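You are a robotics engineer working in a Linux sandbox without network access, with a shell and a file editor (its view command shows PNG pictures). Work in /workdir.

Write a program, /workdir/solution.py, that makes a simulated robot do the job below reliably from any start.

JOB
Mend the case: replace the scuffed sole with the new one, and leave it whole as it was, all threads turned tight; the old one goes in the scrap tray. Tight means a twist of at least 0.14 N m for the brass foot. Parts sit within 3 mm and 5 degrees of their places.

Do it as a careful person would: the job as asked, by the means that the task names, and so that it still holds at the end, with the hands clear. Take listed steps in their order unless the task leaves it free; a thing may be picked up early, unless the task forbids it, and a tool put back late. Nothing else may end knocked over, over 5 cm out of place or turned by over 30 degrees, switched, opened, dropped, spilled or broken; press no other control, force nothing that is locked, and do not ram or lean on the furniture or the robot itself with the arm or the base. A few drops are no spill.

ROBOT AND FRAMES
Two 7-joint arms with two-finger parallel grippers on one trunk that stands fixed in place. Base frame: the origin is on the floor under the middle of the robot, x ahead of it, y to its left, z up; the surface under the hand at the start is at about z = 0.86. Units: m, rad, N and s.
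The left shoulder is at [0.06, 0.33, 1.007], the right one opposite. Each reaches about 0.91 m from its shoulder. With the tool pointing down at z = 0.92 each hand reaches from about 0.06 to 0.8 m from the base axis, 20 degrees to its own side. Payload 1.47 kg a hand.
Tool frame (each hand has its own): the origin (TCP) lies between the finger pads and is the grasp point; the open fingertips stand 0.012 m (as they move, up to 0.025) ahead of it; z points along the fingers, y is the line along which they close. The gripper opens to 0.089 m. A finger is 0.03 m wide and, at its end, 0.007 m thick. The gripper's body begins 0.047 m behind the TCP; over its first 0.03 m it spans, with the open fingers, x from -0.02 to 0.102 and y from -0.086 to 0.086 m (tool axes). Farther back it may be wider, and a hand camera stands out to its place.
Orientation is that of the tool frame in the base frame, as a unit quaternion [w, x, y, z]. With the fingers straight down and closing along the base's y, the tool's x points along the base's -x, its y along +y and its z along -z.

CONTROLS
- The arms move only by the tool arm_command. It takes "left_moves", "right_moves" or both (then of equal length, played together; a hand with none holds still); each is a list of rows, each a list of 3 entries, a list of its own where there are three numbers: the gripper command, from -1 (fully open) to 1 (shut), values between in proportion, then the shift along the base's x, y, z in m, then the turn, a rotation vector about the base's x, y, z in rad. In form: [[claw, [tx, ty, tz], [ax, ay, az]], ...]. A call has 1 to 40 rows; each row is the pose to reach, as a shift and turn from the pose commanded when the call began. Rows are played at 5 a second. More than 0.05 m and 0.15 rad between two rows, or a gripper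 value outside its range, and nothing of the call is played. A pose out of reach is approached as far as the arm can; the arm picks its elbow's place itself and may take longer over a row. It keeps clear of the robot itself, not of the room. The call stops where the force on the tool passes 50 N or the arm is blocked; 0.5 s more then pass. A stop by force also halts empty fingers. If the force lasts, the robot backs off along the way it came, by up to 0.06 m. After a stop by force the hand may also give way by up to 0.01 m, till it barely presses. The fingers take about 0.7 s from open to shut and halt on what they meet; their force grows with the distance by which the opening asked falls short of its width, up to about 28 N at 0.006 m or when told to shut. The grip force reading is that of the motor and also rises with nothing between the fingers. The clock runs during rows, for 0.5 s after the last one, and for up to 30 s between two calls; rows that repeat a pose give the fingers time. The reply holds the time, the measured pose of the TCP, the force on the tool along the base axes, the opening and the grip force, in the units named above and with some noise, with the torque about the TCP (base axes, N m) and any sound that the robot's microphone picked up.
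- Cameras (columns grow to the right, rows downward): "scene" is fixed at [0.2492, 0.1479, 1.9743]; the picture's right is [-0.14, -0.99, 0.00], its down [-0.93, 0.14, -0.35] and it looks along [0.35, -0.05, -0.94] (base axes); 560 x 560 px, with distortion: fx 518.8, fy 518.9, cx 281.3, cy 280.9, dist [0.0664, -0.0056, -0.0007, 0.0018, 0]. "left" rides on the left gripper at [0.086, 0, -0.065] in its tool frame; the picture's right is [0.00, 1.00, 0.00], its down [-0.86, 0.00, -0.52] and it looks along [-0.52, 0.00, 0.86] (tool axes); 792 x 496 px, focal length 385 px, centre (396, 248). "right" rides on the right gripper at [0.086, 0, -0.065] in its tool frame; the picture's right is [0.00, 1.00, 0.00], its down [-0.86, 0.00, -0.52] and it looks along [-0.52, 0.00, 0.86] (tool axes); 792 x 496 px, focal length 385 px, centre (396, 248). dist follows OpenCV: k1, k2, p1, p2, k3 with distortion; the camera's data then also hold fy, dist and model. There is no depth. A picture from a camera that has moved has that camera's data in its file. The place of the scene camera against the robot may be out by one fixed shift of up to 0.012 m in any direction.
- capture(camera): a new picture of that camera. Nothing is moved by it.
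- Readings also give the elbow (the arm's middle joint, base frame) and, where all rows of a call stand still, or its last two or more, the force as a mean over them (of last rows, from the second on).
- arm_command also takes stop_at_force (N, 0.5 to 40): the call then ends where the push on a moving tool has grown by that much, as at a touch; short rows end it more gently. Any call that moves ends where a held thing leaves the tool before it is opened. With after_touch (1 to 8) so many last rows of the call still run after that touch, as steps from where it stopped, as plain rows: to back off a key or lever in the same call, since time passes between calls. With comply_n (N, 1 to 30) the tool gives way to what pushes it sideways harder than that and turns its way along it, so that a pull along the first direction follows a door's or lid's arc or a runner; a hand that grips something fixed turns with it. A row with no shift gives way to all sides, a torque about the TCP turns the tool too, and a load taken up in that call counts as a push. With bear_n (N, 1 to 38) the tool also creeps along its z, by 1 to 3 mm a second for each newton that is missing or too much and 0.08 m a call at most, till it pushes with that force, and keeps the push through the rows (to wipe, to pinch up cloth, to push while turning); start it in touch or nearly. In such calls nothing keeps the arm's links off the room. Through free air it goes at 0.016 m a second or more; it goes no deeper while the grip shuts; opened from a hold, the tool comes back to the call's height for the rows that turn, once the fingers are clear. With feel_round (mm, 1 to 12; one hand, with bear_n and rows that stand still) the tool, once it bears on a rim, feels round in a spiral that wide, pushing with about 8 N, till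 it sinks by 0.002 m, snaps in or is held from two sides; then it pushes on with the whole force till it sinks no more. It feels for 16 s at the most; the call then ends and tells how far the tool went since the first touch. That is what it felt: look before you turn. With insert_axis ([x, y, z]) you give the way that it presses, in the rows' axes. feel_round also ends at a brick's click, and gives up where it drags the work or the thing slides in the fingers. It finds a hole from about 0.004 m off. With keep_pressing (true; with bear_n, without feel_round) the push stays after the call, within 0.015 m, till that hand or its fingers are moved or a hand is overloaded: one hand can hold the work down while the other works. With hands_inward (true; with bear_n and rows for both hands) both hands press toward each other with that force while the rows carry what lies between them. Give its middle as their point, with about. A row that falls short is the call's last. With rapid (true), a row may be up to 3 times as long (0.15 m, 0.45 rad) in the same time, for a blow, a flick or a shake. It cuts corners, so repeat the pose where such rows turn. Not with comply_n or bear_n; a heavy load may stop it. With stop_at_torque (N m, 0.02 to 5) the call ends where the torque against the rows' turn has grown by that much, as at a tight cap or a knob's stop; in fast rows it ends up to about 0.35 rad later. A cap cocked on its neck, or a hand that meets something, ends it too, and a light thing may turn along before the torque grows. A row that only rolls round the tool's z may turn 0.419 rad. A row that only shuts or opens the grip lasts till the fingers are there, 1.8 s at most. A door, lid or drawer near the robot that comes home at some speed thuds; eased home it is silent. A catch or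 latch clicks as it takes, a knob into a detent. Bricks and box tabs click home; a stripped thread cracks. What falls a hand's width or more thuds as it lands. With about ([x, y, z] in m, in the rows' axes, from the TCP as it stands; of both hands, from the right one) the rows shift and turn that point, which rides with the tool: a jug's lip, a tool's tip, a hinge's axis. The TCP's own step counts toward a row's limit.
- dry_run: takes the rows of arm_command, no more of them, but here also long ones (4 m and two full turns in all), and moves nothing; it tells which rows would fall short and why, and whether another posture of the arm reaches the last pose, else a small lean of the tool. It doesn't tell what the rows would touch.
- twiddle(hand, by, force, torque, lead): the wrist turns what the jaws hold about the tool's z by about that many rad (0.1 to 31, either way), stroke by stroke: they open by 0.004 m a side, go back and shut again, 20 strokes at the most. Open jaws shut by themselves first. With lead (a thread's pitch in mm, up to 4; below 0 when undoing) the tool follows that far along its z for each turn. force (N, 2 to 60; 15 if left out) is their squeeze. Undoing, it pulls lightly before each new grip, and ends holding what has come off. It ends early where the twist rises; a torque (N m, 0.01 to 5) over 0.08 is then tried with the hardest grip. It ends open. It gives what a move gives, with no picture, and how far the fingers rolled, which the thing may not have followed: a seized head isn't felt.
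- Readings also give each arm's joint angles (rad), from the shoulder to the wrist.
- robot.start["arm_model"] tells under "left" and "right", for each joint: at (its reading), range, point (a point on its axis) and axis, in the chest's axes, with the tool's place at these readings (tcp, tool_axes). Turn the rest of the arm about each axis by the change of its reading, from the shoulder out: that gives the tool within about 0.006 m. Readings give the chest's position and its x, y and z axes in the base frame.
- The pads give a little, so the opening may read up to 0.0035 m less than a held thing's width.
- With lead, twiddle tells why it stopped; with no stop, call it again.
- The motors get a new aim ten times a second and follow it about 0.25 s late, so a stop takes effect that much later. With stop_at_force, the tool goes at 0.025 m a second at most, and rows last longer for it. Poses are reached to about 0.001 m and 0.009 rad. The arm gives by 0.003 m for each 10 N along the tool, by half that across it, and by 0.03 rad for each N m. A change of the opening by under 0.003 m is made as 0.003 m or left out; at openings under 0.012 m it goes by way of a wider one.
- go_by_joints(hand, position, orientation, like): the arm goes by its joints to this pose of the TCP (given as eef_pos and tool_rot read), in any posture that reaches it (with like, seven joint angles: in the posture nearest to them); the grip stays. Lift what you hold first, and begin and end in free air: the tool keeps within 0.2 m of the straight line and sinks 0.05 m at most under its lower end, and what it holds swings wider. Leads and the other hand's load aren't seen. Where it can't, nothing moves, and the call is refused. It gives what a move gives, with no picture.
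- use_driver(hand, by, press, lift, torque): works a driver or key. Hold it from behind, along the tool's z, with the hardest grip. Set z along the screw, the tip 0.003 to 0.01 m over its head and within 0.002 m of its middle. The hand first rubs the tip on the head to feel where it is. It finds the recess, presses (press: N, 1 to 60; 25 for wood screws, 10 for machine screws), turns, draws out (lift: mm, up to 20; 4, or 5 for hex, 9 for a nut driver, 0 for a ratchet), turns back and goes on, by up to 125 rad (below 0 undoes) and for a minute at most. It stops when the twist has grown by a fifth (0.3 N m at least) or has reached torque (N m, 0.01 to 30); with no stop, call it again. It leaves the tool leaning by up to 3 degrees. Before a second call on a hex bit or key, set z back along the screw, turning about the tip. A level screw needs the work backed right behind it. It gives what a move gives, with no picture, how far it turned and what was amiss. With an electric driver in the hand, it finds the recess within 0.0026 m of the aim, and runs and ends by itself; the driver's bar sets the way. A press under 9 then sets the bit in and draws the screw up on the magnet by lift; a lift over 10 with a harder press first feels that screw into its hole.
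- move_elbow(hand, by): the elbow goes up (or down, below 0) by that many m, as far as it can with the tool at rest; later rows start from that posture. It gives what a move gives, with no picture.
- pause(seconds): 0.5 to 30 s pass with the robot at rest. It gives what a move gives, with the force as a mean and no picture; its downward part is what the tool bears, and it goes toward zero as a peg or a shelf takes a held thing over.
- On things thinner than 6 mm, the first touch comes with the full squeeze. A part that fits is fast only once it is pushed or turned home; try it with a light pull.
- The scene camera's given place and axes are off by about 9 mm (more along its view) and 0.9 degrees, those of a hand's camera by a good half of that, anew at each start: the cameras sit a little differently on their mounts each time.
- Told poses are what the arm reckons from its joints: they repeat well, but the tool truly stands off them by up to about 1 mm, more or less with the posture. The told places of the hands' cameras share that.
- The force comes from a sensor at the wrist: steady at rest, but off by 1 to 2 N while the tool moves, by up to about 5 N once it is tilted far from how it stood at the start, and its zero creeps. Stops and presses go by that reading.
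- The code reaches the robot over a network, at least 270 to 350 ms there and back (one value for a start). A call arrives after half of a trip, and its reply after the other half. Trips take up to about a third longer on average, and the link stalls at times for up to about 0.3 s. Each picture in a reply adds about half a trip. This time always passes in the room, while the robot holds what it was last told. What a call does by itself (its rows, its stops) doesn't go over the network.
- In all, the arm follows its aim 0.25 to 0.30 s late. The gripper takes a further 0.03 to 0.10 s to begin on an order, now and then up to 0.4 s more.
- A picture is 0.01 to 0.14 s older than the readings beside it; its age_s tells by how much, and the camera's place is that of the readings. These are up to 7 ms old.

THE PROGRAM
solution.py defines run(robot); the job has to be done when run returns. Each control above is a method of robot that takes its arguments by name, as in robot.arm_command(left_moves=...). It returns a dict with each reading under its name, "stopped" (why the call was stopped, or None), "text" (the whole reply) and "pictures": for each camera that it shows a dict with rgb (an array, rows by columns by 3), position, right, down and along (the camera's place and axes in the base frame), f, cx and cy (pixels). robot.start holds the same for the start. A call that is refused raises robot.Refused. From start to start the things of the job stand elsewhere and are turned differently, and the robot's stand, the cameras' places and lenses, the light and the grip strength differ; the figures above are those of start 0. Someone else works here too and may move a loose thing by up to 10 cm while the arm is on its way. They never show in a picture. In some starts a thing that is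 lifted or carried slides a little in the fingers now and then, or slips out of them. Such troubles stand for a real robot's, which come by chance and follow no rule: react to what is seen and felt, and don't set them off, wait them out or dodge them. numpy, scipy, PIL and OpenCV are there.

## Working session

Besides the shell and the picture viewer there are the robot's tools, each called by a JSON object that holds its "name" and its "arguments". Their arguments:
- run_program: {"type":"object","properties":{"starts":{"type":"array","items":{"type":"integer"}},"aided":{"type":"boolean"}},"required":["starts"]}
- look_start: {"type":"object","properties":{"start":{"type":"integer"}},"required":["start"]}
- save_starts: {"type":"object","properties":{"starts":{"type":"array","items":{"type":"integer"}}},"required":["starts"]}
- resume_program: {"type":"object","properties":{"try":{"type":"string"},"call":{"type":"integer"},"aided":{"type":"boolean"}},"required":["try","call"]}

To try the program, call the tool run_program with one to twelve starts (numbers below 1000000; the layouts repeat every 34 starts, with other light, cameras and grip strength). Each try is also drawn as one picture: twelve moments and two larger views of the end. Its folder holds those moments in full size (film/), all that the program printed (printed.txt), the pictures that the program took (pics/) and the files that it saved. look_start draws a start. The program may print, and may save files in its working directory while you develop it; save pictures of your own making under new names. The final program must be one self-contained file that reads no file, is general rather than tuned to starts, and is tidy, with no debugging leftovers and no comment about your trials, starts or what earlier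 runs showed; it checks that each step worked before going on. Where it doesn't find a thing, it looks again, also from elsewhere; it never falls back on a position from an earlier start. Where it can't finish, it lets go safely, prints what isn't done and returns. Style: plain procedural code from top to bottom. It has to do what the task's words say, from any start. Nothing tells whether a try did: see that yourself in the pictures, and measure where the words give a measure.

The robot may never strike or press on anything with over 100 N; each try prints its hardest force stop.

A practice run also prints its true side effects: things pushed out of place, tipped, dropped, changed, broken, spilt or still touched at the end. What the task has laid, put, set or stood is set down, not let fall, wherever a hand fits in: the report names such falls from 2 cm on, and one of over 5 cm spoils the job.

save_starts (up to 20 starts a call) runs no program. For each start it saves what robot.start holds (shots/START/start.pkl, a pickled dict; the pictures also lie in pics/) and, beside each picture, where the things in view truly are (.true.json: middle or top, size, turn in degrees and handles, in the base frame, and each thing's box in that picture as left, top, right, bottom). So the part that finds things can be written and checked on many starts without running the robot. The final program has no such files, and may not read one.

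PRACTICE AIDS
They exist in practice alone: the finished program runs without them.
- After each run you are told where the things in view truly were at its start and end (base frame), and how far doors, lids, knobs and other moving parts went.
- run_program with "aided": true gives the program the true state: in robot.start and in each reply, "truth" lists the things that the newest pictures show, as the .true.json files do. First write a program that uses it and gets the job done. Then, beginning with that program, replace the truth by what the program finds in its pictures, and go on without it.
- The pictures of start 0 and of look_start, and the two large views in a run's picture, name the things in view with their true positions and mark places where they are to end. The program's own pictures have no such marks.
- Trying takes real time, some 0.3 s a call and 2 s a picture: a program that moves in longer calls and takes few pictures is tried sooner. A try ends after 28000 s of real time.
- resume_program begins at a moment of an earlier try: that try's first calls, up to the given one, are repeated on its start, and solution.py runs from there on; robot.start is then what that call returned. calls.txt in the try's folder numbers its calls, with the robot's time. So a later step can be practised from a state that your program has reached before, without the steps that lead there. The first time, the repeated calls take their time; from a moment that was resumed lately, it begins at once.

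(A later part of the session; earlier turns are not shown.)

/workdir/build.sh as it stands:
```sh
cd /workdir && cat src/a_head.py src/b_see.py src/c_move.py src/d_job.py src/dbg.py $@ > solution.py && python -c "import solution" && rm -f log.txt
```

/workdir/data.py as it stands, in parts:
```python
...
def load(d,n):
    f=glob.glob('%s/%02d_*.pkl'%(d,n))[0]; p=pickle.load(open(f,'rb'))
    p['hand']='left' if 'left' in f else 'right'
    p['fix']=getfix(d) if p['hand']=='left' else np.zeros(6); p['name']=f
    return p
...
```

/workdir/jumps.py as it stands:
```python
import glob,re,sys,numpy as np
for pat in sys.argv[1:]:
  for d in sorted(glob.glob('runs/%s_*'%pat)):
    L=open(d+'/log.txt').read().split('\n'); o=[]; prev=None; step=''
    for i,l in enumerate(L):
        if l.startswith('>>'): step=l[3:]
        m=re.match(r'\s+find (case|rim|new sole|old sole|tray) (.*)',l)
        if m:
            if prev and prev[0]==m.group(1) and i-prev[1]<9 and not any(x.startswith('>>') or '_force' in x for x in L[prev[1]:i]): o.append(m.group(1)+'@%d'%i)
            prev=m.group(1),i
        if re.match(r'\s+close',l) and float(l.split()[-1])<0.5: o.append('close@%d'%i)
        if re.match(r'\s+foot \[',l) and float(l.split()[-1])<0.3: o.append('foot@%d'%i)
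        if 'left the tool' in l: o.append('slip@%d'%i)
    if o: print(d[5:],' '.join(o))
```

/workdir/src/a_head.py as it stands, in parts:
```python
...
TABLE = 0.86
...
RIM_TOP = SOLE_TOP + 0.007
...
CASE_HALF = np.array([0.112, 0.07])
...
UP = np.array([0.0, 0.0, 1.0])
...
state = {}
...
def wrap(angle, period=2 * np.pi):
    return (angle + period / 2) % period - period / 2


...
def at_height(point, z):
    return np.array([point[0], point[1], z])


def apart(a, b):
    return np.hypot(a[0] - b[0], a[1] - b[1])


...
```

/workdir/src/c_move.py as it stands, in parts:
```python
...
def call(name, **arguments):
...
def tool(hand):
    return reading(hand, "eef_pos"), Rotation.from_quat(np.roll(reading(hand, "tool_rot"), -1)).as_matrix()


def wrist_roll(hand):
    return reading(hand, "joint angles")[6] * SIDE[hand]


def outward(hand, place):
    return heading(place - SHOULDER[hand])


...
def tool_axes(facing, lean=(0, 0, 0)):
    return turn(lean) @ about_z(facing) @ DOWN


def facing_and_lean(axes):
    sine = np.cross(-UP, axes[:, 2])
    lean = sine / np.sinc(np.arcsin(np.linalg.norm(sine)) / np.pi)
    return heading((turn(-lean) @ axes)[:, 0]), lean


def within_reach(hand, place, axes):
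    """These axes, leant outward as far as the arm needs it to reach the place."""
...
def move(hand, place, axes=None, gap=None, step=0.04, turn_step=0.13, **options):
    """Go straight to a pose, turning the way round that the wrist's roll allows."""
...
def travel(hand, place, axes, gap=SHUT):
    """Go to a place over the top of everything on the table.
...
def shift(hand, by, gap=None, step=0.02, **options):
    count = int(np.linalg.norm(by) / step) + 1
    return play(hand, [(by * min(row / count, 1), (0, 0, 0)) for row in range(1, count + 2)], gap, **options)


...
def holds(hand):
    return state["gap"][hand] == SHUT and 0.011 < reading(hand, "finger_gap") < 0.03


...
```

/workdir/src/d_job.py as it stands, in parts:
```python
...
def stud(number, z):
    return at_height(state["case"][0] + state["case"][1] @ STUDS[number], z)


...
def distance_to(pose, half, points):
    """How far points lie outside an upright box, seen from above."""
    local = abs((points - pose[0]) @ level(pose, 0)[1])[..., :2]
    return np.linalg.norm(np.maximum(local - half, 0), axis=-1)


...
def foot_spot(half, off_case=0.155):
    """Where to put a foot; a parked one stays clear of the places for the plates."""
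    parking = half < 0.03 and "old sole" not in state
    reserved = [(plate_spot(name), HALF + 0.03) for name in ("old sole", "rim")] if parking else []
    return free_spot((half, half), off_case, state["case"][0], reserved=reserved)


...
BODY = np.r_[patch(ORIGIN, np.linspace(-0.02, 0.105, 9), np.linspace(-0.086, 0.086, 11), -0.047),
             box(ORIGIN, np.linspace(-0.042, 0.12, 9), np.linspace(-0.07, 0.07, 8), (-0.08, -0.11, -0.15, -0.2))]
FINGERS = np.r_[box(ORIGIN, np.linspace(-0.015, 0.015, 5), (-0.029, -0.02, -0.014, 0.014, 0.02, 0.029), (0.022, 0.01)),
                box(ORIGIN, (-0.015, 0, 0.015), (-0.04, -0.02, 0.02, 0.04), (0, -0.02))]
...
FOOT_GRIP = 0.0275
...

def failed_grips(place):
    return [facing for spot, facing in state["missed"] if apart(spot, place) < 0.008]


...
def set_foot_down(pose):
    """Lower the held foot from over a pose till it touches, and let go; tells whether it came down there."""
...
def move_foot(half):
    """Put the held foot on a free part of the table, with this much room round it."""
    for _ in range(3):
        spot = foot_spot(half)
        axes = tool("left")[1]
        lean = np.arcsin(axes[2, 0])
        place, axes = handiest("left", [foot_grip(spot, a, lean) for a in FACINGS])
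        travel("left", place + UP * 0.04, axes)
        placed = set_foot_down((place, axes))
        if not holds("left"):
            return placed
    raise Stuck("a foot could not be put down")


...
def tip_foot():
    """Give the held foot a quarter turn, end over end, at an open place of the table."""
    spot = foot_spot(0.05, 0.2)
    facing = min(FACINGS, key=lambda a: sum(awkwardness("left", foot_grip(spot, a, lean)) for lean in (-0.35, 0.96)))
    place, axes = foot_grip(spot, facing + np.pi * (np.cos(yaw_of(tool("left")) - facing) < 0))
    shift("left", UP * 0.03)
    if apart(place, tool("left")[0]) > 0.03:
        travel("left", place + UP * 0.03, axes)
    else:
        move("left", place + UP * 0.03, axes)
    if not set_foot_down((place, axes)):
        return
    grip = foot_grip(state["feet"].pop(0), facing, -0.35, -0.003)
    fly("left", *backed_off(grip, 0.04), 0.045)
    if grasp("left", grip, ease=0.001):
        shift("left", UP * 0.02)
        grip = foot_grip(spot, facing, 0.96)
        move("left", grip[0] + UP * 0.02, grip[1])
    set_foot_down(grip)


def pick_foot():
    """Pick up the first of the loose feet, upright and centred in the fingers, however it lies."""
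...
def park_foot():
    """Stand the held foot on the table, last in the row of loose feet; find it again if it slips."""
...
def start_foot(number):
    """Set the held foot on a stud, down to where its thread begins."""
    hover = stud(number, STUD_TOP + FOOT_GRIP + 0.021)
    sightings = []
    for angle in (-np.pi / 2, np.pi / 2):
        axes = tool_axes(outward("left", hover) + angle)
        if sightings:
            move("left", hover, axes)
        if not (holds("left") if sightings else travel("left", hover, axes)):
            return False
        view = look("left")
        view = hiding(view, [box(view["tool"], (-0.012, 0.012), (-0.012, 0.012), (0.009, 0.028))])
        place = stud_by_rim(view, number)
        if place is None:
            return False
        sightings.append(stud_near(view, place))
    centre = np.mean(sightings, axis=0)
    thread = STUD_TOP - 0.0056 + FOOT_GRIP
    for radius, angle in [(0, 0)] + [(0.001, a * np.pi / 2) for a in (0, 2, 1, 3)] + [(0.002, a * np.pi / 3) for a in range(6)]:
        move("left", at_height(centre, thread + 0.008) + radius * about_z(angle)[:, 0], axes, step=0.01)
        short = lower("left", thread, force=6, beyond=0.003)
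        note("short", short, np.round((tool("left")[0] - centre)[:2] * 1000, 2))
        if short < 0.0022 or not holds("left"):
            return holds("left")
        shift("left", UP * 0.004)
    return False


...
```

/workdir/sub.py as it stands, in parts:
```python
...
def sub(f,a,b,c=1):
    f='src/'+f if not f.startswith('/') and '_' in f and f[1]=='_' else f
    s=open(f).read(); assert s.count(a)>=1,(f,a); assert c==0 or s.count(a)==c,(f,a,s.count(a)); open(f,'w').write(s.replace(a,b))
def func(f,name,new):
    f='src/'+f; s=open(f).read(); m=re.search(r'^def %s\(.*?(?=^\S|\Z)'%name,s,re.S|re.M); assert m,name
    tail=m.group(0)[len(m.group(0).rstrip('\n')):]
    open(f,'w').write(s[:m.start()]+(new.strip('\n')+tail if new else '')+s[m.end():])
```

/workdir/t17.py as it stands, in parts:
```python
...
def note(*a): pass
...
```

```bash
cd /workdir && grep -n -B4 -A14 "left the tool\|held thing" runs/037_start4086/log.txt | sed 's/ j=[-0-9.,]*//' | cut -c1-250 | head -40; python jumps.py 037 | cut -c1-220
```

```text
130-#103 t=200.7 l 2r [1.00 [0. 0. 1.] 0.0 0.0 0.0] -> p=[ 600.5   29.2 1004.4] f=124.05 l=0.36 F=[0.1, -0.3, -0.3] T=[0.06, 0.01, 0.0] gap=0.0215 gf=28  
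131-#104 t=203.6 l 10r [1.00 [ 0.  0. 25.] 0.0 0.0 0.0]{'_force': 9} -> p=[ 600.2   29.3 1030.4] f=124.05 l=0.36 F=[0.0, -0.6, -0.1] T=[0.08, 0.01, -0.01] gap=0.0215 gf=28  
132->> park_foot
133-#105 t=205.0 l 2r [1.00 [-0.1  0.1 20.3] -0.5 -1.0 0.1] -> p=[ 600.1   29.5 1050.5] f=124.05 l=0.81 F=[0.1, -0.5, -0.1] T=[0.08, 0.03, 0.0] gap=0.0215 gf=28  
134:#106 t=206.8 l 18r [1.00 [-2.503e+02  3.507e+02 -1.000e-01] 1.3 -0.3 -124.0] -> p=[ 537.1  118.2 1050.2] f=92.59 l=0.81 F=[0.1, -0.1, 0.2] T=[0.02, 0.02, 0.0] gap=0.0000 gf=23 stopped in row 5 (left hand): the held thing left the tool; the comman
135-#107 t=208.5 l 2r [0.19 [0. 0. 0.] 0.0 0.0 0.0] -> p=[ 537.1  118.  1049.9] f=92.75 l=0.69 F=[0.1, -0.2, 0.0] T=[0.03, 0.02, 0.0] gap=0.0359 gf=0  
136-#108 t=210.2 l 4r [0.19 [-0.3  0.3 40. ] 0.0 0.0 0.0] -> p=[ 536.7  118.1 1090.4] f=92.75 l=0.69 F=[0.1, -0.2, 0.2] T=[0.04, 0.03, -0.01] gap=0.0359 gf=0  
137->> pick_foot
138-#109 t=214.2 l 16r [-0.35 [  0.5  -0.4 -40.2] 0.1 0.8 89.2] -> p=[ 537.6  118.2 1049.7] f=-178.28 l=0.16 F=[0.0, -0.4, 0.4] T=[0.07, 0.0, 0.0] gap=0.0599 gf=0  
139-#110 look left look<find_foot<pick_foot
140-     foot seen [552.7  72.8 965. ]
141-#111 t=216.7 l 5r [-0.35 [ 15.4 -45.3   0.1] 0.0 0.0 67.0] -> p=[ 552.8   72.5 1049.7] f=-110.94 l=0.11 F=[0.0, -0.2, 0.0] T=[0.03, 0.01, 0.0] gap=0.0599 gf=0  
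142-#112 look left look<find_foot<pick_foot
143-     foot seen [556.8  67.8 965. ]
144->> fetch_foot
145-     fetch -23.0 0.0 0.051 0.004
146-#113 t=219.6 l 6r [0.10 [-1.5 -2.6  0.1] -0.0 -0.0 88.6] -> p=[ 551.9   70.3 1050.4] f=-22.60 l=0.23 F=[0.2, -0.3, 0.2] T=[0.05, 0.02, -0.01] gap=0.0400 gf=0  
147-#114 t=220.8 l 2r [0.10 [ -0.1  -0.  -17.6] 0.0 -0.0 0.0] -> p=[ 550.7   70.  1032.4] f=-22.84 l=0.23 F=[0.4, -0.3, 0.1] T=[0.05, 0.06, 0.0] gap=0.0400 gf=0  
148-#115 t=222.1 l 2r [0.10 [ 0.1  0.  -5. ] 0.0 -0.0 0.1] -> p=[ 551.    70.  1027.5] f=-22.84 l=0.23 F=[0.1, -0.2, 0.5] T=[0.03, 0.02, 0.0] gap=0.0400 gf=0  
--
150-#117 t=226.7 l 2r [0.10 [0. 0. 1.] 0.0 0.0 0.0] -> p=[551.   70.1 990.2] f=-22.84 l=0.23 F=[0.2, -0.2, 0.5] T=[0.04, 0.03, -0.01] gap=0.0400 gf=0  
151-#118 t=228.4 l 2r [1.00 [0. 0. 0.] 0.0 0.0 0.0] -> p=[551.   70.1 990.2] f=-22.26 l=0.23 F=[-0.1, -0.3, 0.3] T=[0.09, 0.0, -0.01] gap=0.0215 gf=28  
152-#119 t=231.6 l 12r [1.00 [ 0.  0. 40.] 0.0 0.0 0.0]{'_force': 4.5} -> p=[ 551.5   70.5 1030.4] f=-22.26 l=0.23 F=[-0.4, -0.1, -0.2] T=[0.03, -0.06, 0.0] gap=0.0215 gf=28  
153-#120 t=232.9 l 2r [1.00 [ 0.3  0.4 19.8] 0.0 0.0 0.3] -> p=[ 551.6   70.6 1050.4] f=-22.15 l=0.11 F=[0.1, -0.4, -0.3] T=[0.06, 0.03, -0.01] gap=0.0215 gf=28  
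154:#121 t=235.1 l 7r [1.00 [-2.015e+02  9.450e+01 -1.000e-01] 0.2 -0.1 -0.3] -> p=[ 365.9  157.9 1049.4] f=-22.15 l=0.11 F=[0.1, -0.5, -0.2] T=[0.08, 0.01, 0.0] gap=0.0000 gf=23 stopped in row 6 (left hand): the held thing left the tool; the command
155-#122 t=236.9 l 2r [0.19 [0. 0. 0.] 0.0 0.0 0.0] -> p=[ 365.8  158.  1049.3] f=-22.26 l=0.11 F=[-0.1, -0.5, -0.1] T=[0.09, -0.01, 0.0] gap=0.0359 gf=0  
156-#123 t=238.6 l 4r [0.19 [-0.  -0.1 40. ] 0.0 0.0 0.0] -> p=[ 365.4  157.7 1089.3] f=-22.26 l=0.11 F=[-0.2, -0.3, 0.1] T=[0.06, -0.04, -0.01] gap=0.0359 gf=0  heard: thud
157-#124 t=240.3 l 4r [-1.00 [204.8 -38.7   0.6] -0.1 0.0 10.3] -> p=[ 570.5  119.4 1089.5] f=-12.05 l=0.00 F=[0.1, -0.3, 0.2] T=[0.05, 0.0, -0.01] gap=0.0888 gf=0  
158-#125 look left look<find<find_case
159-     find case (array([570.9, 119.2, 964.7]), np.float64(78.41), 0) 0.95
160-     case [570.9 118.8 960. ] 78.27
161-#126 t=242.8 l 4r [-0.35 [-204.7   38.8  -39.9] 0.0 -0.0 -17.5] -> p=[ 366.   157.7 1049.7] f=-29.43 l=0.00 F=[0.1, -0.3, 0.3] T=[0.04, 0.02, 0.0] gap=0.0599 gf=0  
162-#127 look left look<find_foot<pick_foot
163-     foot seen
164-#128 t=245.2 l 5r [-0.35 [-0.   0.   0.1] -0.0 -0.0 74.5] -> p=[ 366.   158.  1050.4] f=45.28 l=0.23 F=[0.3, -0.7, 0.3] T=[0.1, 0.04, 0.0] gap=0.0599 gf=0  
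165-#129 look left look<find_foot<pick_foot
166-     foot seen
167-#130 t=249.3 l 14r [-0.35 [ 87.5 -14.8  49.9] 0.0 0.1 123.1] -> p=[ 453.3  143.4 1099.5] f=168.07 l=0.26 F=[0.1, -0.5, 0.2] T=[0.07, 0.02, 0.0] gap=0.0599 gf=0  
168-#131 look left look<find_foot<pick_foot
037_start4081 slip@132 slip@311 slip@554
037_start4085 slip@317 slip@458
037_start4086 slip@133 slip@153
037_start4088 slip@212 old sole@323
```

View /workdir/runs/037_start4086/film.png

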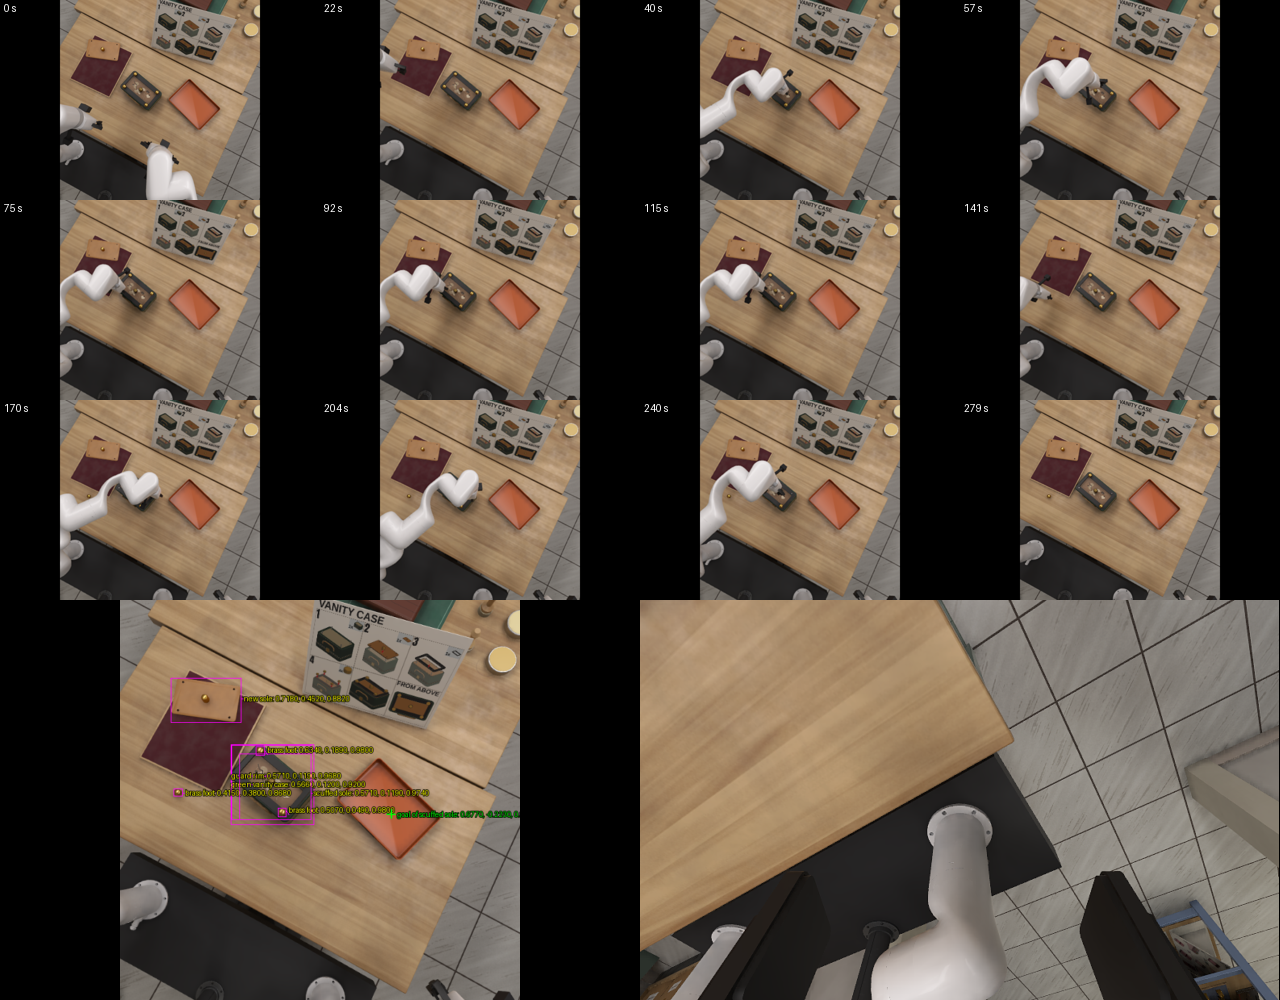

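```bash
cd /workdir && cat > t23.py <<'E'
import re,glob,pickle,sys,numpy as np
rows=[]
for r in sorted(sum([glob.glob('runs/%s_*'%a) for a in sys.argv[1:]],[])):
    L=open(r+'/log.txt').read().split('\n')
    for i,l in enumerate(L):
        if 'DROP' in l:
            p=np.array([float(x) for x in re.search(r'\[([^\]]*)\]',l).group(1).split()])[:2]/1000
            j=i
            while not re.match(r'#\d+ look',L[j]): j+=1
            v=pickle.load(open(r+'/v%03d.pk'%int(L[j].split()[0][1:]),'rb')); s=v['state']
            c=s['case']; known=[f[:2] for f in s['feet']]+[(c[0]+c[1]@k)[:2] for n,k in enumerate(np.array([[0.082,0.0475,0],[-0.082,-0.0475,0],[-0.082,0.0475,0],[0.082,-0.0475,0]])) if n in s['capped']]
            f=[x for x in v['truth'] if x['name']=='brass foot' and all(np.hypot(*(np.array(x['centre'][:2])-k))>0.012 for k in known)]
            d=np.linalg.norm(np.maximum(abs((np.r_[p,0]-c[0]*[1,1,0])@c[1])[:2]-[.112,.07],0))
            if not f: rows.append((d,9,-1,0)); continue
            rows.append((d,np.hypot(*(np.array(f[0]['centre'][:2])-p)),f[0]['tilt'],f[0]['centre'][2]))
rows=np.array(rows)
for name,m in (('over case',rows[:,0]==0),('<4cm past',(rows[:,0]>0)&(rows[:,0]<0.04)),('table',rows[:,0]>=0.04)):
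    x=rows[m]; x=x[np.argsort(x[:,1])]; print(name,len(x),' '.join('%d%s'%(100*a[1],{0:'',90:'L',-1:'?'}.get(int(a[2]),'u')+('c' if a[3]>0.95 else '')) for a in x))
E
python t23.py 027 034; python - <<'E'
import pickle,glob,numpy as np
for r in sorted(glob.glob('/workdir/runs/037_*')):
    b=pickle.load(open(r+'/bare.pk','rb')); ys=0.1+0.005*np.arange(-140,141); xs=0.5+0.005*np.arange(-80,81)
    print(r[-4:],[round(xs[b[np.argmin(abs(ys-y))].argmax()],2) for y in (-0.1,0.1,0.3,0.5)], 'ymax',round(ys[b.any(1)].max(),2))
E
```

```text
over case 30 2u 2uc 3 4uc 4 5 5c 5uc 5c 5uc 5c 5 5u 6c 6c 6 6c 6c 7L 7L 7u 8u 8 9u 12u 15 19L 21 41 900?
<4cm past 23 1u 2u 3 3 3 4 4 4 4 4 5 5 5 5 6 6 10L 10 10 12L 13 900? 900?
table 63 0 0L 0 0 0u 0 0u 1 1L 1u 1u 1 2u 2u 2u 2 2 3 3u 3 3 3u 3 3L 3 3 3 3 3 3u 4u 4 4 4 4 4 5 5 5 5 5 5u 5 5u 5 5L 5 5 5u 6u 6 6L 7 7 8 9u 10L 10L 17 17 18 19 900?
4080 [np.float64(0.17), np.float64(0.17), np.float64(0.17), np.float64(0.17)] ymax 0.73
4081 [np.float64(0.17), np.float64(0.17), np.float64(0.18), np.float64(0.18)] ymax 0.72
4082 [np.float64(0.16), np.float64(0.16), np.float64(0.16), np.float64(0.16)] ymax 0.76
4083 [np.float64(0.16), np.float64(0.16), np.float64(0.16), np.float64(0.15)] ymax 0.8
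4084 [np.float64(0.22), np.float64(0.22), np.float64(0.22), np.float64(0.21)] ymax 0.8
4085 [np.float64(0.17), np.float64(0.17), np.float64(0.16), np.float64(0.16)] ymax 0.7
4086 [np.float64(0.21), np.float64(0.22), np.float64(0.21), np.float64(0.21)] ymax 0.76
4087 [np.float64(0.22), np.float64(0.22), np.float64(0.22), np.float64(0.22)] ymax 0.8
4088 [np.float64(0.22), np.float64(0.22), np.float64(0.22), np.float64(0.22)] ymax 0.8
4090 [np.float64(0.22), np.float64(0.22), np.float64(0.22), np.float64(0.22)] ymax 0.8
4091 [np.float64(0.22), np.float64(0.22), np.float64(0.22), np.float64(0.21)] ymax 0.66
```

```bash
cd /workdir && python - <<'E'
from sub import *
func('c_move.py','move','''def move(hand, place, axes=None, gap=None, step=0.04, turn_step=0.13, reshape=list, **options):
    """Go straight to a pose, turning the way round that the wrist's roll allows; reshape may alter the poses on the way."""
    here, here_axes = state["aim"][hand]
    facing, lean = facing_and_lean(here_axes)
    new_facing, new_lean = facing_and_lean(here_axes if axes is None else axes)
    swing = wrap(new_facing - facing)
    twist = wrist_roll(hand) + wrap(facing - outward(hand, here) - wrist_roll(hand))
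    twist += swing - wrap(outward(hand, place) - outward(hand, here))
    swing += wrap(twist) - twist
    count = int(max(np.linalg.norm(place - here) / step, (abs(swing) + np.linalg.norm(new_lean - lean)) / turn_step)) + 1
    poses = reshape([(here + s * (place - here), tool_axes(facing + s * swing, lean + s * (new_lean - lean)))
                     for s in np.linspace(0, 1, count + 1)])
    steps = [(at - here, Rotation.from_matrix(between @ here_axes.T).as_rotvec()) for at, between in poses[1:40]]
    reply = play(hand, steps + steps[-1:], gap, **options)
    if len(poses) > 40 and not reply["stopped"]:
        return move(hand, place, axes, gap, step, turn_step, reshape, **options)
    return reply
''')
sub('d_job.py','''def failed_grips(place):''','''def low_way(poses):
    """The same way, just high enough for a held foot to clear the flat things on the table and the case."""
    heights = []
    for at, axes in poses:
        points = at_height(at, 0) + np.r_[BODY, FINGERS] @ axes.T
        near = distance_to(state["case"], CASE_HALF, points) < 0.025
        heights.append((RIM_TOP + 0.037 - points[near, 2]).max(initial=TABLE + FOOT_GRIP + 0.042))
    heights = [poses[0][0][2], *np.maximum(heights[:-1], heights[1:]), poses[-1][0][2]]
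    return [(at_height(at, z), axes) for (at, axes), arrive, leave in zip(poses, heights, heights[1:])
            for z in np.linspace(leave, arrive, int(abs(leave - arrive) / 0.025 + 1.6))[::-1]]


def carry_foot(place, axes):
    """Carry the held foot slowly and low, since one that falls far can roll off the table; tells whether it is still held."""
    if holds("left"):
        move("left", place, within_reach("left", place, axes), step=0.02, reshape=low_way)
    return holds("left") and (np.linalg.norm(tool("left")[0] - place) < 0.008 or travel("left", place, axes))


def failed_grips(place):''')
sub('d_job.py','''        travel("left", place + UP * 0.04, axes)
        placed = set_foot_down''','''        carry_foot(place + UP * 0.04, axes)
        placed = set_foot_down''')
sub('d_job.py','''    shift("left", UP * 0.03)
    if apart(place, tool("left")[0]) > 0.03:
        travel("left", place + UP * 0.03, axes)
    else:
        move("left", place + UP * 0.03, axes)
''','''    carry_foot(place + UP * 0.04, axes)
''')
sub('d_job.py','''        if sightings:
            move("left", hover, axes)
        if not (holds("left") if sightings else travel("left", hover, axes)):
            return False
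''','''        if not carry_foot(hover, axes):
            return False
''')
E
cat > src/x2.py <<'E'


def _true_feet():
    return [(np.round(np.array(x["centre"]) * 1000).astype(int).tolist(), x.get("tilt")) for x in state["truth"] if x["name"] == "brass foot"]


_take = take_foot_off
_play = play
_drop = [None]
def play(hand, steps, gap=None, **options):
    if _drop[0] is None:
        return _play(hand, steps, gap, **options)
    s, _drop[0] = _drop[0], None
    n = max(2, int(s * len(steps)))
    rows = [[1.0 if k < n - 2 else 0.2, [float(v) for v in a], [float(v) for v in b]] for k, (a, b) in enumerate(steps[:n])]
    reply = call("arm_command", left_moves=rows); state["gap"]["left"] = 0.036; state["aim"]["left"] = tool("left")
    return dict(reply, stopped="dropped")


def take_foot_off(number):
    _take(number)
    if number < 1:
        return
    rng = np.random.default_rng(int(state["case"][0][0] * 1e6))
    pick_foot()
    for trial in range(9):
        home = at_height(foot_spot(0.02), TABLE + 0.0675)
        goal = stud(rng.integers(4), 1.031)
        s = rng.uniform(0.1, 1.0)
        ends = [(at, tool_axes(outward("left", at) + rng.uniform(-1.5, 1.5))) for at in (home, goal)][::1 if trial % 2 else -1]
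        if carry_foot(*ends[0]):
            _drop[0] = s
            carry_foot(*ends[1])
        z = tool("left")[0][2]
        set_foot_down(tool("left"))
        t0 = state["reading"]["clock"]
        note("DROP", trial, np.round(state["feet"][0] * 1000), round(s, 2), round(z, 3))
        pick_foot()
        note("GOT", trial, round(state["reading"]["clock"] - t0), _true_feet())
        print(round(state["reading"]["clock"] - t0), end=" ")
        if state["reading"]["clock"] > 900:
            break
    park_foot()
    raise KeyboardInterrupt


_run1 = run
def run(robot):
    try:
        _run1(robot)
    except KeyboardInterrupt:
        print("over")
E
python lint.py; sh build.sh src/x2.py; python - <<'E'
import pickle,numpy as np,time
src=''.join(open('/workdir/src/'+f).read() for f in 'a_head.py b_see.py c_move.py d_job.py'.split())
G={'note':lambda *a:None}; exec(src,G)
s=pickle.load(open('/workdir/runs/037_start4086/v110.pk','rb'))['state']; G['state'].update(s)
a=np.array([.6,.029,1.03]); b=np.array([.35,.38,.9275])
t=time.time()
P=G['low_way']([(a+k*(b-a),G['tool_axes'](2.1-2.1*k)) for k in np.linspace(0,1,23)])
print(time.time()-t,len(P)); print([(int(1000*G['distance_to'](s['case'],G['CASE_HALF'],p[0])),int(p[0][2]*1000)) for p in P])
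E
```

```text
unused local t in call
0.002252340316772461 27
[(0, 1031), (0, 1031), (0, 1031), (0, 1031), (0, 1031), (0, 1031), (0, 1031), (0, 1031), (0, 1031), (12, 1031), (26, 1031), (41, 1031), (55, 1031), (69, 1031), (69, 1008), (69, 984), (69, 961), (84, 961), (98, 961), (114, 961), (131, 961), (148, 961), (148, 929), (166, 929), (185, 929), (203, 929), (222, 927)]
```

```bash
cd /workdir && wc -l src/*.py solution.py && cat build.sh && cat src/x2.py && ls runs | tail -5
```

```text
    88 src/a_head.py
   443 src/b_see.py
   177 src/c_move.py
  1001 src/d_job.py
    55 src/dbg.py
    32 src/x1.py
    52 src/x2.py
    13 src/x3.py
    32 src/x4.py
    12 src/x5.py
     4 src/x6.py
     8 src/x7.py
    22 src/x8.py
    44 src/x_collect.py
  1816 solution.py
  3799 total
cd /workdir && cat src/a_head.py src/b_see.py src/c_move.py src/d_job.py src/dbg.py $@ > solution.py && python -c "import solution" && rm -f log.txt


def _true_feet():
    return [(np.round(np.array(x["centre"]) * 1000).astype(int).tolist(), x.get("tilt")) for x in state["truth"] if x["name"] == "brass foot"]


_take = take_foot_off
_play = play
_drop = [None]
def play(hand, steps, gap=None, **options):
    if _drop[0] is None:
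        return _play(hand, steps, gap, **options)
    s, _drop[0] = _drop[0], None
    n = max(2, int(s * len(steps)))
    rows = [[1.0 if k < n - 2 else 0.2, [float(v) for v in a], [float(v) for v in b]] for k, (a, b) in enumerate(steps[:n])]
    reply = call("arm_command", left_moves=rows); state["gap"]["left"] = 0.036; state["aim"]["left"] = tool("left")
    return dict(reply, stopped="dropped")


def take_foot_off(number):
    _take(number)
    if number < 1:
        return
    rng = np.random.default_rng(int(state["case"][0][0] * 1e6))
    pick_foot()
    for trial in range(9):
        home = at_height(foot_spot(0.02), TABLE + 0.0675)
        goal = stud(rng.integers(4), 1.031)
        s = rng.uniform(0.1, 1.0)
        ends = [(at, tool_axes(outward("left", at) + rng.uniform(-1.5, 1.5))) for at in (home, goal)][::1 if trial % 2 else -1]
        if carry_foot(*ends[0]):
            _drop[0] = s
            carry_foot(*ends[1])
        z = tool("left")[0][2]
        set_foot_down(tool("left"))
        t0 = state["reading"]["clock"]
        note("DROP", trial, np.round(state["feet"][0] * 1000), round(s, 2), round(z, 3))
        pick_foot()
        note("GOT", trial, round(state["reading"]["clock"] - t0), _true_feet())
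        print(round(state["reading"]["clock"] - t0), end=" ")
        if state["reading"]["clock"] > 900:
            break
    park_foot()
    raise KeyboardInterrupt


_run1 = run
def run(robot):
    try:
        _run1(robot)
    except KeyboardInterrupt:
        print("over")
037_start4086
037_start4087
037_start4088
037_start4090
037_start4091
```

```bash
cd /workdir && cat src/a_head.py src/c_move.py
```

```text
"""Replace the scuffed sole of the case: feet off, rim off, soles swapped, rim on, feet tight."""
from contextlib import suppress
from itertools import product

import cv2
import numpy as np
from scipy.optimize import least_squares
from scipy.spatial.transform import Rotation

# Sizes of the parts, in metres.
TABLE = 0.86
CASE_TOP = TABLE + 0.100
SOLE_TOP = CASE_TOP + 0.005
RIM_TOP = SOLE_TOP + 0.007
STUD_TOP = CASE_TOP + 0.020
BOARD_TOP = TABLE + 0.008
TRAY_FLOOR = TABLE + 0.003
HALF = np.array([0.103, 0.0605])
WINDOW = np.array([0.0879, 0.038])
CASE_HALF = np.array([0.112, 0.07])
TRAY_HALF = np.array([0.135, 0.095])
STUDS = np.array([[0.082, 0.0475, 0], [-0.082, -0.0475, 0], [-0.082, 0.0475, 0], [0.082, -0.0475, 0]])
BAR = 0.0492
GRIP_WIDTH = 0.022
PITCH = 0.001

WOOD = np.array([180.0, 145.0, 107.0])

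UP = np.array([0.0, 0.0, 1.0])
DOWN = np.diag([1.0, -1.0, -1.0])

state = {}


class Stuck(Exception):
    """A step that did not work out, however it was tried."""


def turn(vector):
    return Rotation.from_rotvec(vector).as_matrix()


def about_z(angle):
    return turn([0, 0, angle])


def wrap(angle, period=2 * np.pi):
    return (angle + period / 2) % period - period / 2


def unit(vectors):
    return vectors / (np.linalg.norm(vectors, axis=-1, keepdims=True) + 1e-12)


def heading(vector):
    return np.arctan2(vector[1], vector[0])


def at_height(point, z):
    return np.array([point[0], point[1], z])


def apart(a, b):
    return np.hypot(a[0] - b[0], a[1] - b[1])


def compose(outer, inner):
    return outer[0] + outer[1] @ inner[0], outer[1] @ inner[1]


def inverse(pose):
    return -pose[1].T @ pose[0], pose[1].T


def yaw_of(pose):
    return heading(pose[1][:, 0])


def tilt_of(pose):
    return np.arccos(min(pose[1][2, 2], 1))


def level(pose, z, like=None):
    """The pose laid flat at a height; of its two ways round, the one nearer to another pose's."""
    yaw = yaw_of(pose) if like is None else yaw_of(like) + wrap(yaw_of(pose) - yaw_of(like), np.pi)
    return at_height(pose[0], z), about_z(yaw)


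# ---------------------------------------------------------------- moving
# A hand "faces" the way that its camera stands out; its roll is mid-range facing away from the shoulder.

SHOULDER = {"left": np.array([0.06, 0.33, 1.007]), "right": np.array([0.06, -0.33, 1.007])}
SIDE = {"left": 1, "right": -1}
WRIST_BACK = 0.286
WRIST_REACH = 0.70
OPEN = 0.089
SHUT = 0.0
TRAVEL = TABLE + 0.19


def call(name, **arguments):
    reply = getattr(state["robot"], name)(**arguments)
    if "left_eef_pos" in reply:
        state["reading"] = reply
    if "hand" in arguments:
        state["aim"][arguments["hand"]] = tool(arguments["hand"])
    return reply


def reading(hand, name):
    return np.array(state["reading"][f"{hand}_{name}"])


def tool(hand):
    return reading(hand, "eef_pos"), Rotation.from_quat(np.roll(reading(hand, "tool_rot"), -1)).as_matrix()


def wrist_roll(hand):
    return reading(hand, "joint angles")[6] * SIDE[hand]


def outward(hand, place):
    return heading(place - SHOULDER[hand])


def facing_out(hand, place, facing):
    """Of a direction and its opposite, the one that points more away from the shoulder."""
    return outward(hand, place) + wrap(facing - outward(hand, place), np.pi)


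def tool_axes(facing, lean=(0, 0, 0)):
    return turn(lean) @ about_z(facing) @ DOWN


def facing_and_lean(axes):
    sine = np.cross(-UP, axes[:, 2])
    lean = sine / np.sinc(np.arcsin(np.linalg.norm(sine)) / np.pi)
    return heading((turn(-lean) @ axes)[:, 0]), lean


def within_reach(hand, place, axes):
    """These axes, leant outward as far as the arm needs it to reach the place."""
    across = about_z(outward(hand, place))[:, 1]
    for lean in np.arange(0, 0.7, 0.02):
        leant = turn(-lean * across) @ axes
        if np.linalg.norm(place - WRIST_BACK * leant[:, 2] - SHOULDER[hand]) <= WRIST_REACH:
            break
    return leant


def play(hand, steps, gap=None, **options):
    """Play (shift, turn) rows with one hand, at this opening or at the last one."""
    if gap is not None:
        state["gap"][hand] = gap
    claw = float(np.clip(1 - 2 * state["gap"][hand] / OPEN, -1, 1))
    rows = [[claw, [float(v) for v in offset], [float(v) for v in rotation]] for offset, rotation in steps]
    reply = call("arm_command", **{f"{hand}_moves": rows}, **options)
    # Rows count from the commanded pose, which the readings only scatter round.
    place, axes = state["aim"][hand][0] + steps[-1][0], turn(steps[-1][1]) @ state["aim"][hand][1]
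    off, twist = tool(hand)[0] - place, Rotation.from_matrix(tool(hand)[1] @ axes.T).as_rotvec()
    share = 1 if reply["stopped"] or "bear_n" in options or np.linalg.norm(off) > 0.004 or np.linalg.norm(twist) > 0.04 else 0.2
    state["aim"][hand] = place + share * off, turn(share * twist) @ axes
    return reply


def move(hand, place, axes=None, gap=None, step=0.04, turn_step=0.13, reshape=list, **options):
    """Go straight to a pose, turning the way round that the wrist's roll allows; reshape may alter the poses on the way."""
    here, here_axes = state["aim"][hand]
    facing, lean = facing_and_lean(here_axes)
    new_facing, new_lean = facing_and_lean(here_axes if axes is None else axes)
    swing = wrap(new_facing - facing)
    twist = wrist_roll(hand) + wrap(facing - outward(hand, here) - wrist_roll(hand))
    twist += swing - wrap(outward(hand, place) - outward(hand, here))
    swing += wrap(twist) - twist
    count = int(max(np.linalg.norm(place - here) / step, (abs(swing) + np.linalg.norm(new_lean - lean)) / turn_step)) + 1
    poses = reshape([(here + s * (place - here), tool_axes(facing + s * swing, lean + s * (new_lean - lean)))
                     for s in np.linspace(0, 1, count + 1)])
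    steps = [(at - here, Rotation.from_matrix(between @ here_axes.T).as_rotvec()) for at, between in poses[1:40]]
    reply = play(hand, steps + steps[-1:], gap, **options)
    if len(poses) > 40 and not reply["stopped"]:
        return move(hand, place, axes, gap, step, turn_step, reshape, **options)
    return reply


def unwind(hand, limit):
    """Bring an arm whose joints have wound up back to its plain posture, well above the table."""
    joints = reading(hand, "joint angles")
    if max(abs(joints[2]), abs(joints[4])) < limit:
        return
    place, axes = tool(hand)
    place = at_height(place, max(place[2], TRAVEL + 0.045))
    axes = within_reach(hand, place, axes)
    move(hand, place, axes)
    twist = wrap(facing_and_lean(axes)[0] - outward(hand, place))
    with suppress(state["robot"].Refused):
        call("go_by_joints", hand=hand, position=place.tolist(),
             orientation=np.roll(Rotation.from_matrix(axes).as_quat(), 1).tolist(),
             like=[-SIDE[hand] * float(outward(hand, place)), 0, 0, 1.5, 0, 1.5, SIDE[hand] * float(twist)])


def fly(hand, place, axes, gap=None):
    """Move through free air, leaning where the place is far; briskly with an empty hand."""
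    loaded = holds(hand)
    pace = {} if loaded else {"step": 0.08, "turn_step": 0.33, "rapid": True}
    for _ in range(3):
        move(hand, place, within_reach(hand, place, axes), gap, **pace)
        if np.linalg.norm(tool(hand)[0] - place) < 0.008 or holds(hand) != loaded:
            return
        unwind(hand, 0.5)
    raise Stuck(f"the {hand} hand did not get to {np.round(place, 2)}")


def travel(hand, place, axes, gap=SHUT):
    """Go to a place over the top of everything on the table.

    With a load, stop where it is lost; tells whether it is still held."""
    here, here_axes = tool(hand)
    route = [(at_height(here, TRAVEL), here_axes)] * bool(here[2] < TRAVEL - 0.015)
    route += [(at_height(place, TRAVEL), axes)] * bool(place[2] < TRAVEL) + [(place, axes)]
    for leg, pose in enumerate(route):
        if gap == SHUT and not holds(hand):
            break
        if leg:
            unwind(hand, 2.0 if gap == SHUT else 1.0)
        fly(hand, *pose, gap)
    return holds(hand)


def shift(hand, by, gap=None, step=0.02, **options):
    count = int(np.linalg.norm(by) / step) + 1
    return play(hand, [(by * min(row / count, 1), (0, 0, 0)) for row in range(1, count + 2)], gap, **options)


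def set_gap(hand, gap):
    shift(hand, np.zeros(3), gap)


def lower(hand, z, force=4.0, beyond=0.008, way=-UP):
    """Go down till the tool touches, as it should at height z; returns how much higher that was."""
    start = tool(hand)[0][2]
    heights = [*np.arange(start, z + 0.005, -0.005)[1:], *np.arange(min(start, z + 0.005), z - beyond, -0.0015)[1:]]
    if heights:
        reply = play(hand, [(way / way[2] * (height - start), (0, 0, 0)) for height in heights[:40]], stop_at_force=force)
        if len(heights) > 40 and not reply["stopped"]:
            return lower(hand, z, force, beyond, way)
    return tool(hand)[0][2] - z


def roll(hand, angle, rise=0.0, gap=None, **options):
    """Roll the tool about its own axis, anticlockwise from above, starting gently."""
    axis = -state["aim"][hand][1][:, 2]
    done = np.cumsum(np.minimum(0.1 * np.arange(1, 41), 0.41))
    shares = [*(done[done < abs(angle)] / abs(angle)), 1]
    return play(hand, [(axis * rise * share, axis * angle * share) for share in shares], gap, **options)


def holds(hand):
    return state["gap"][hand] == SHUT and 0.011 < reading(hand, "finger_gap") < 0.03


def look(hand):
    picture = call("capture", camera=hand)["pictures"][hand]
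    return make_view(picture, state["correction"][hand], state["gain"][hand], tool(hand), reading(hand, "finger_gap"))
```

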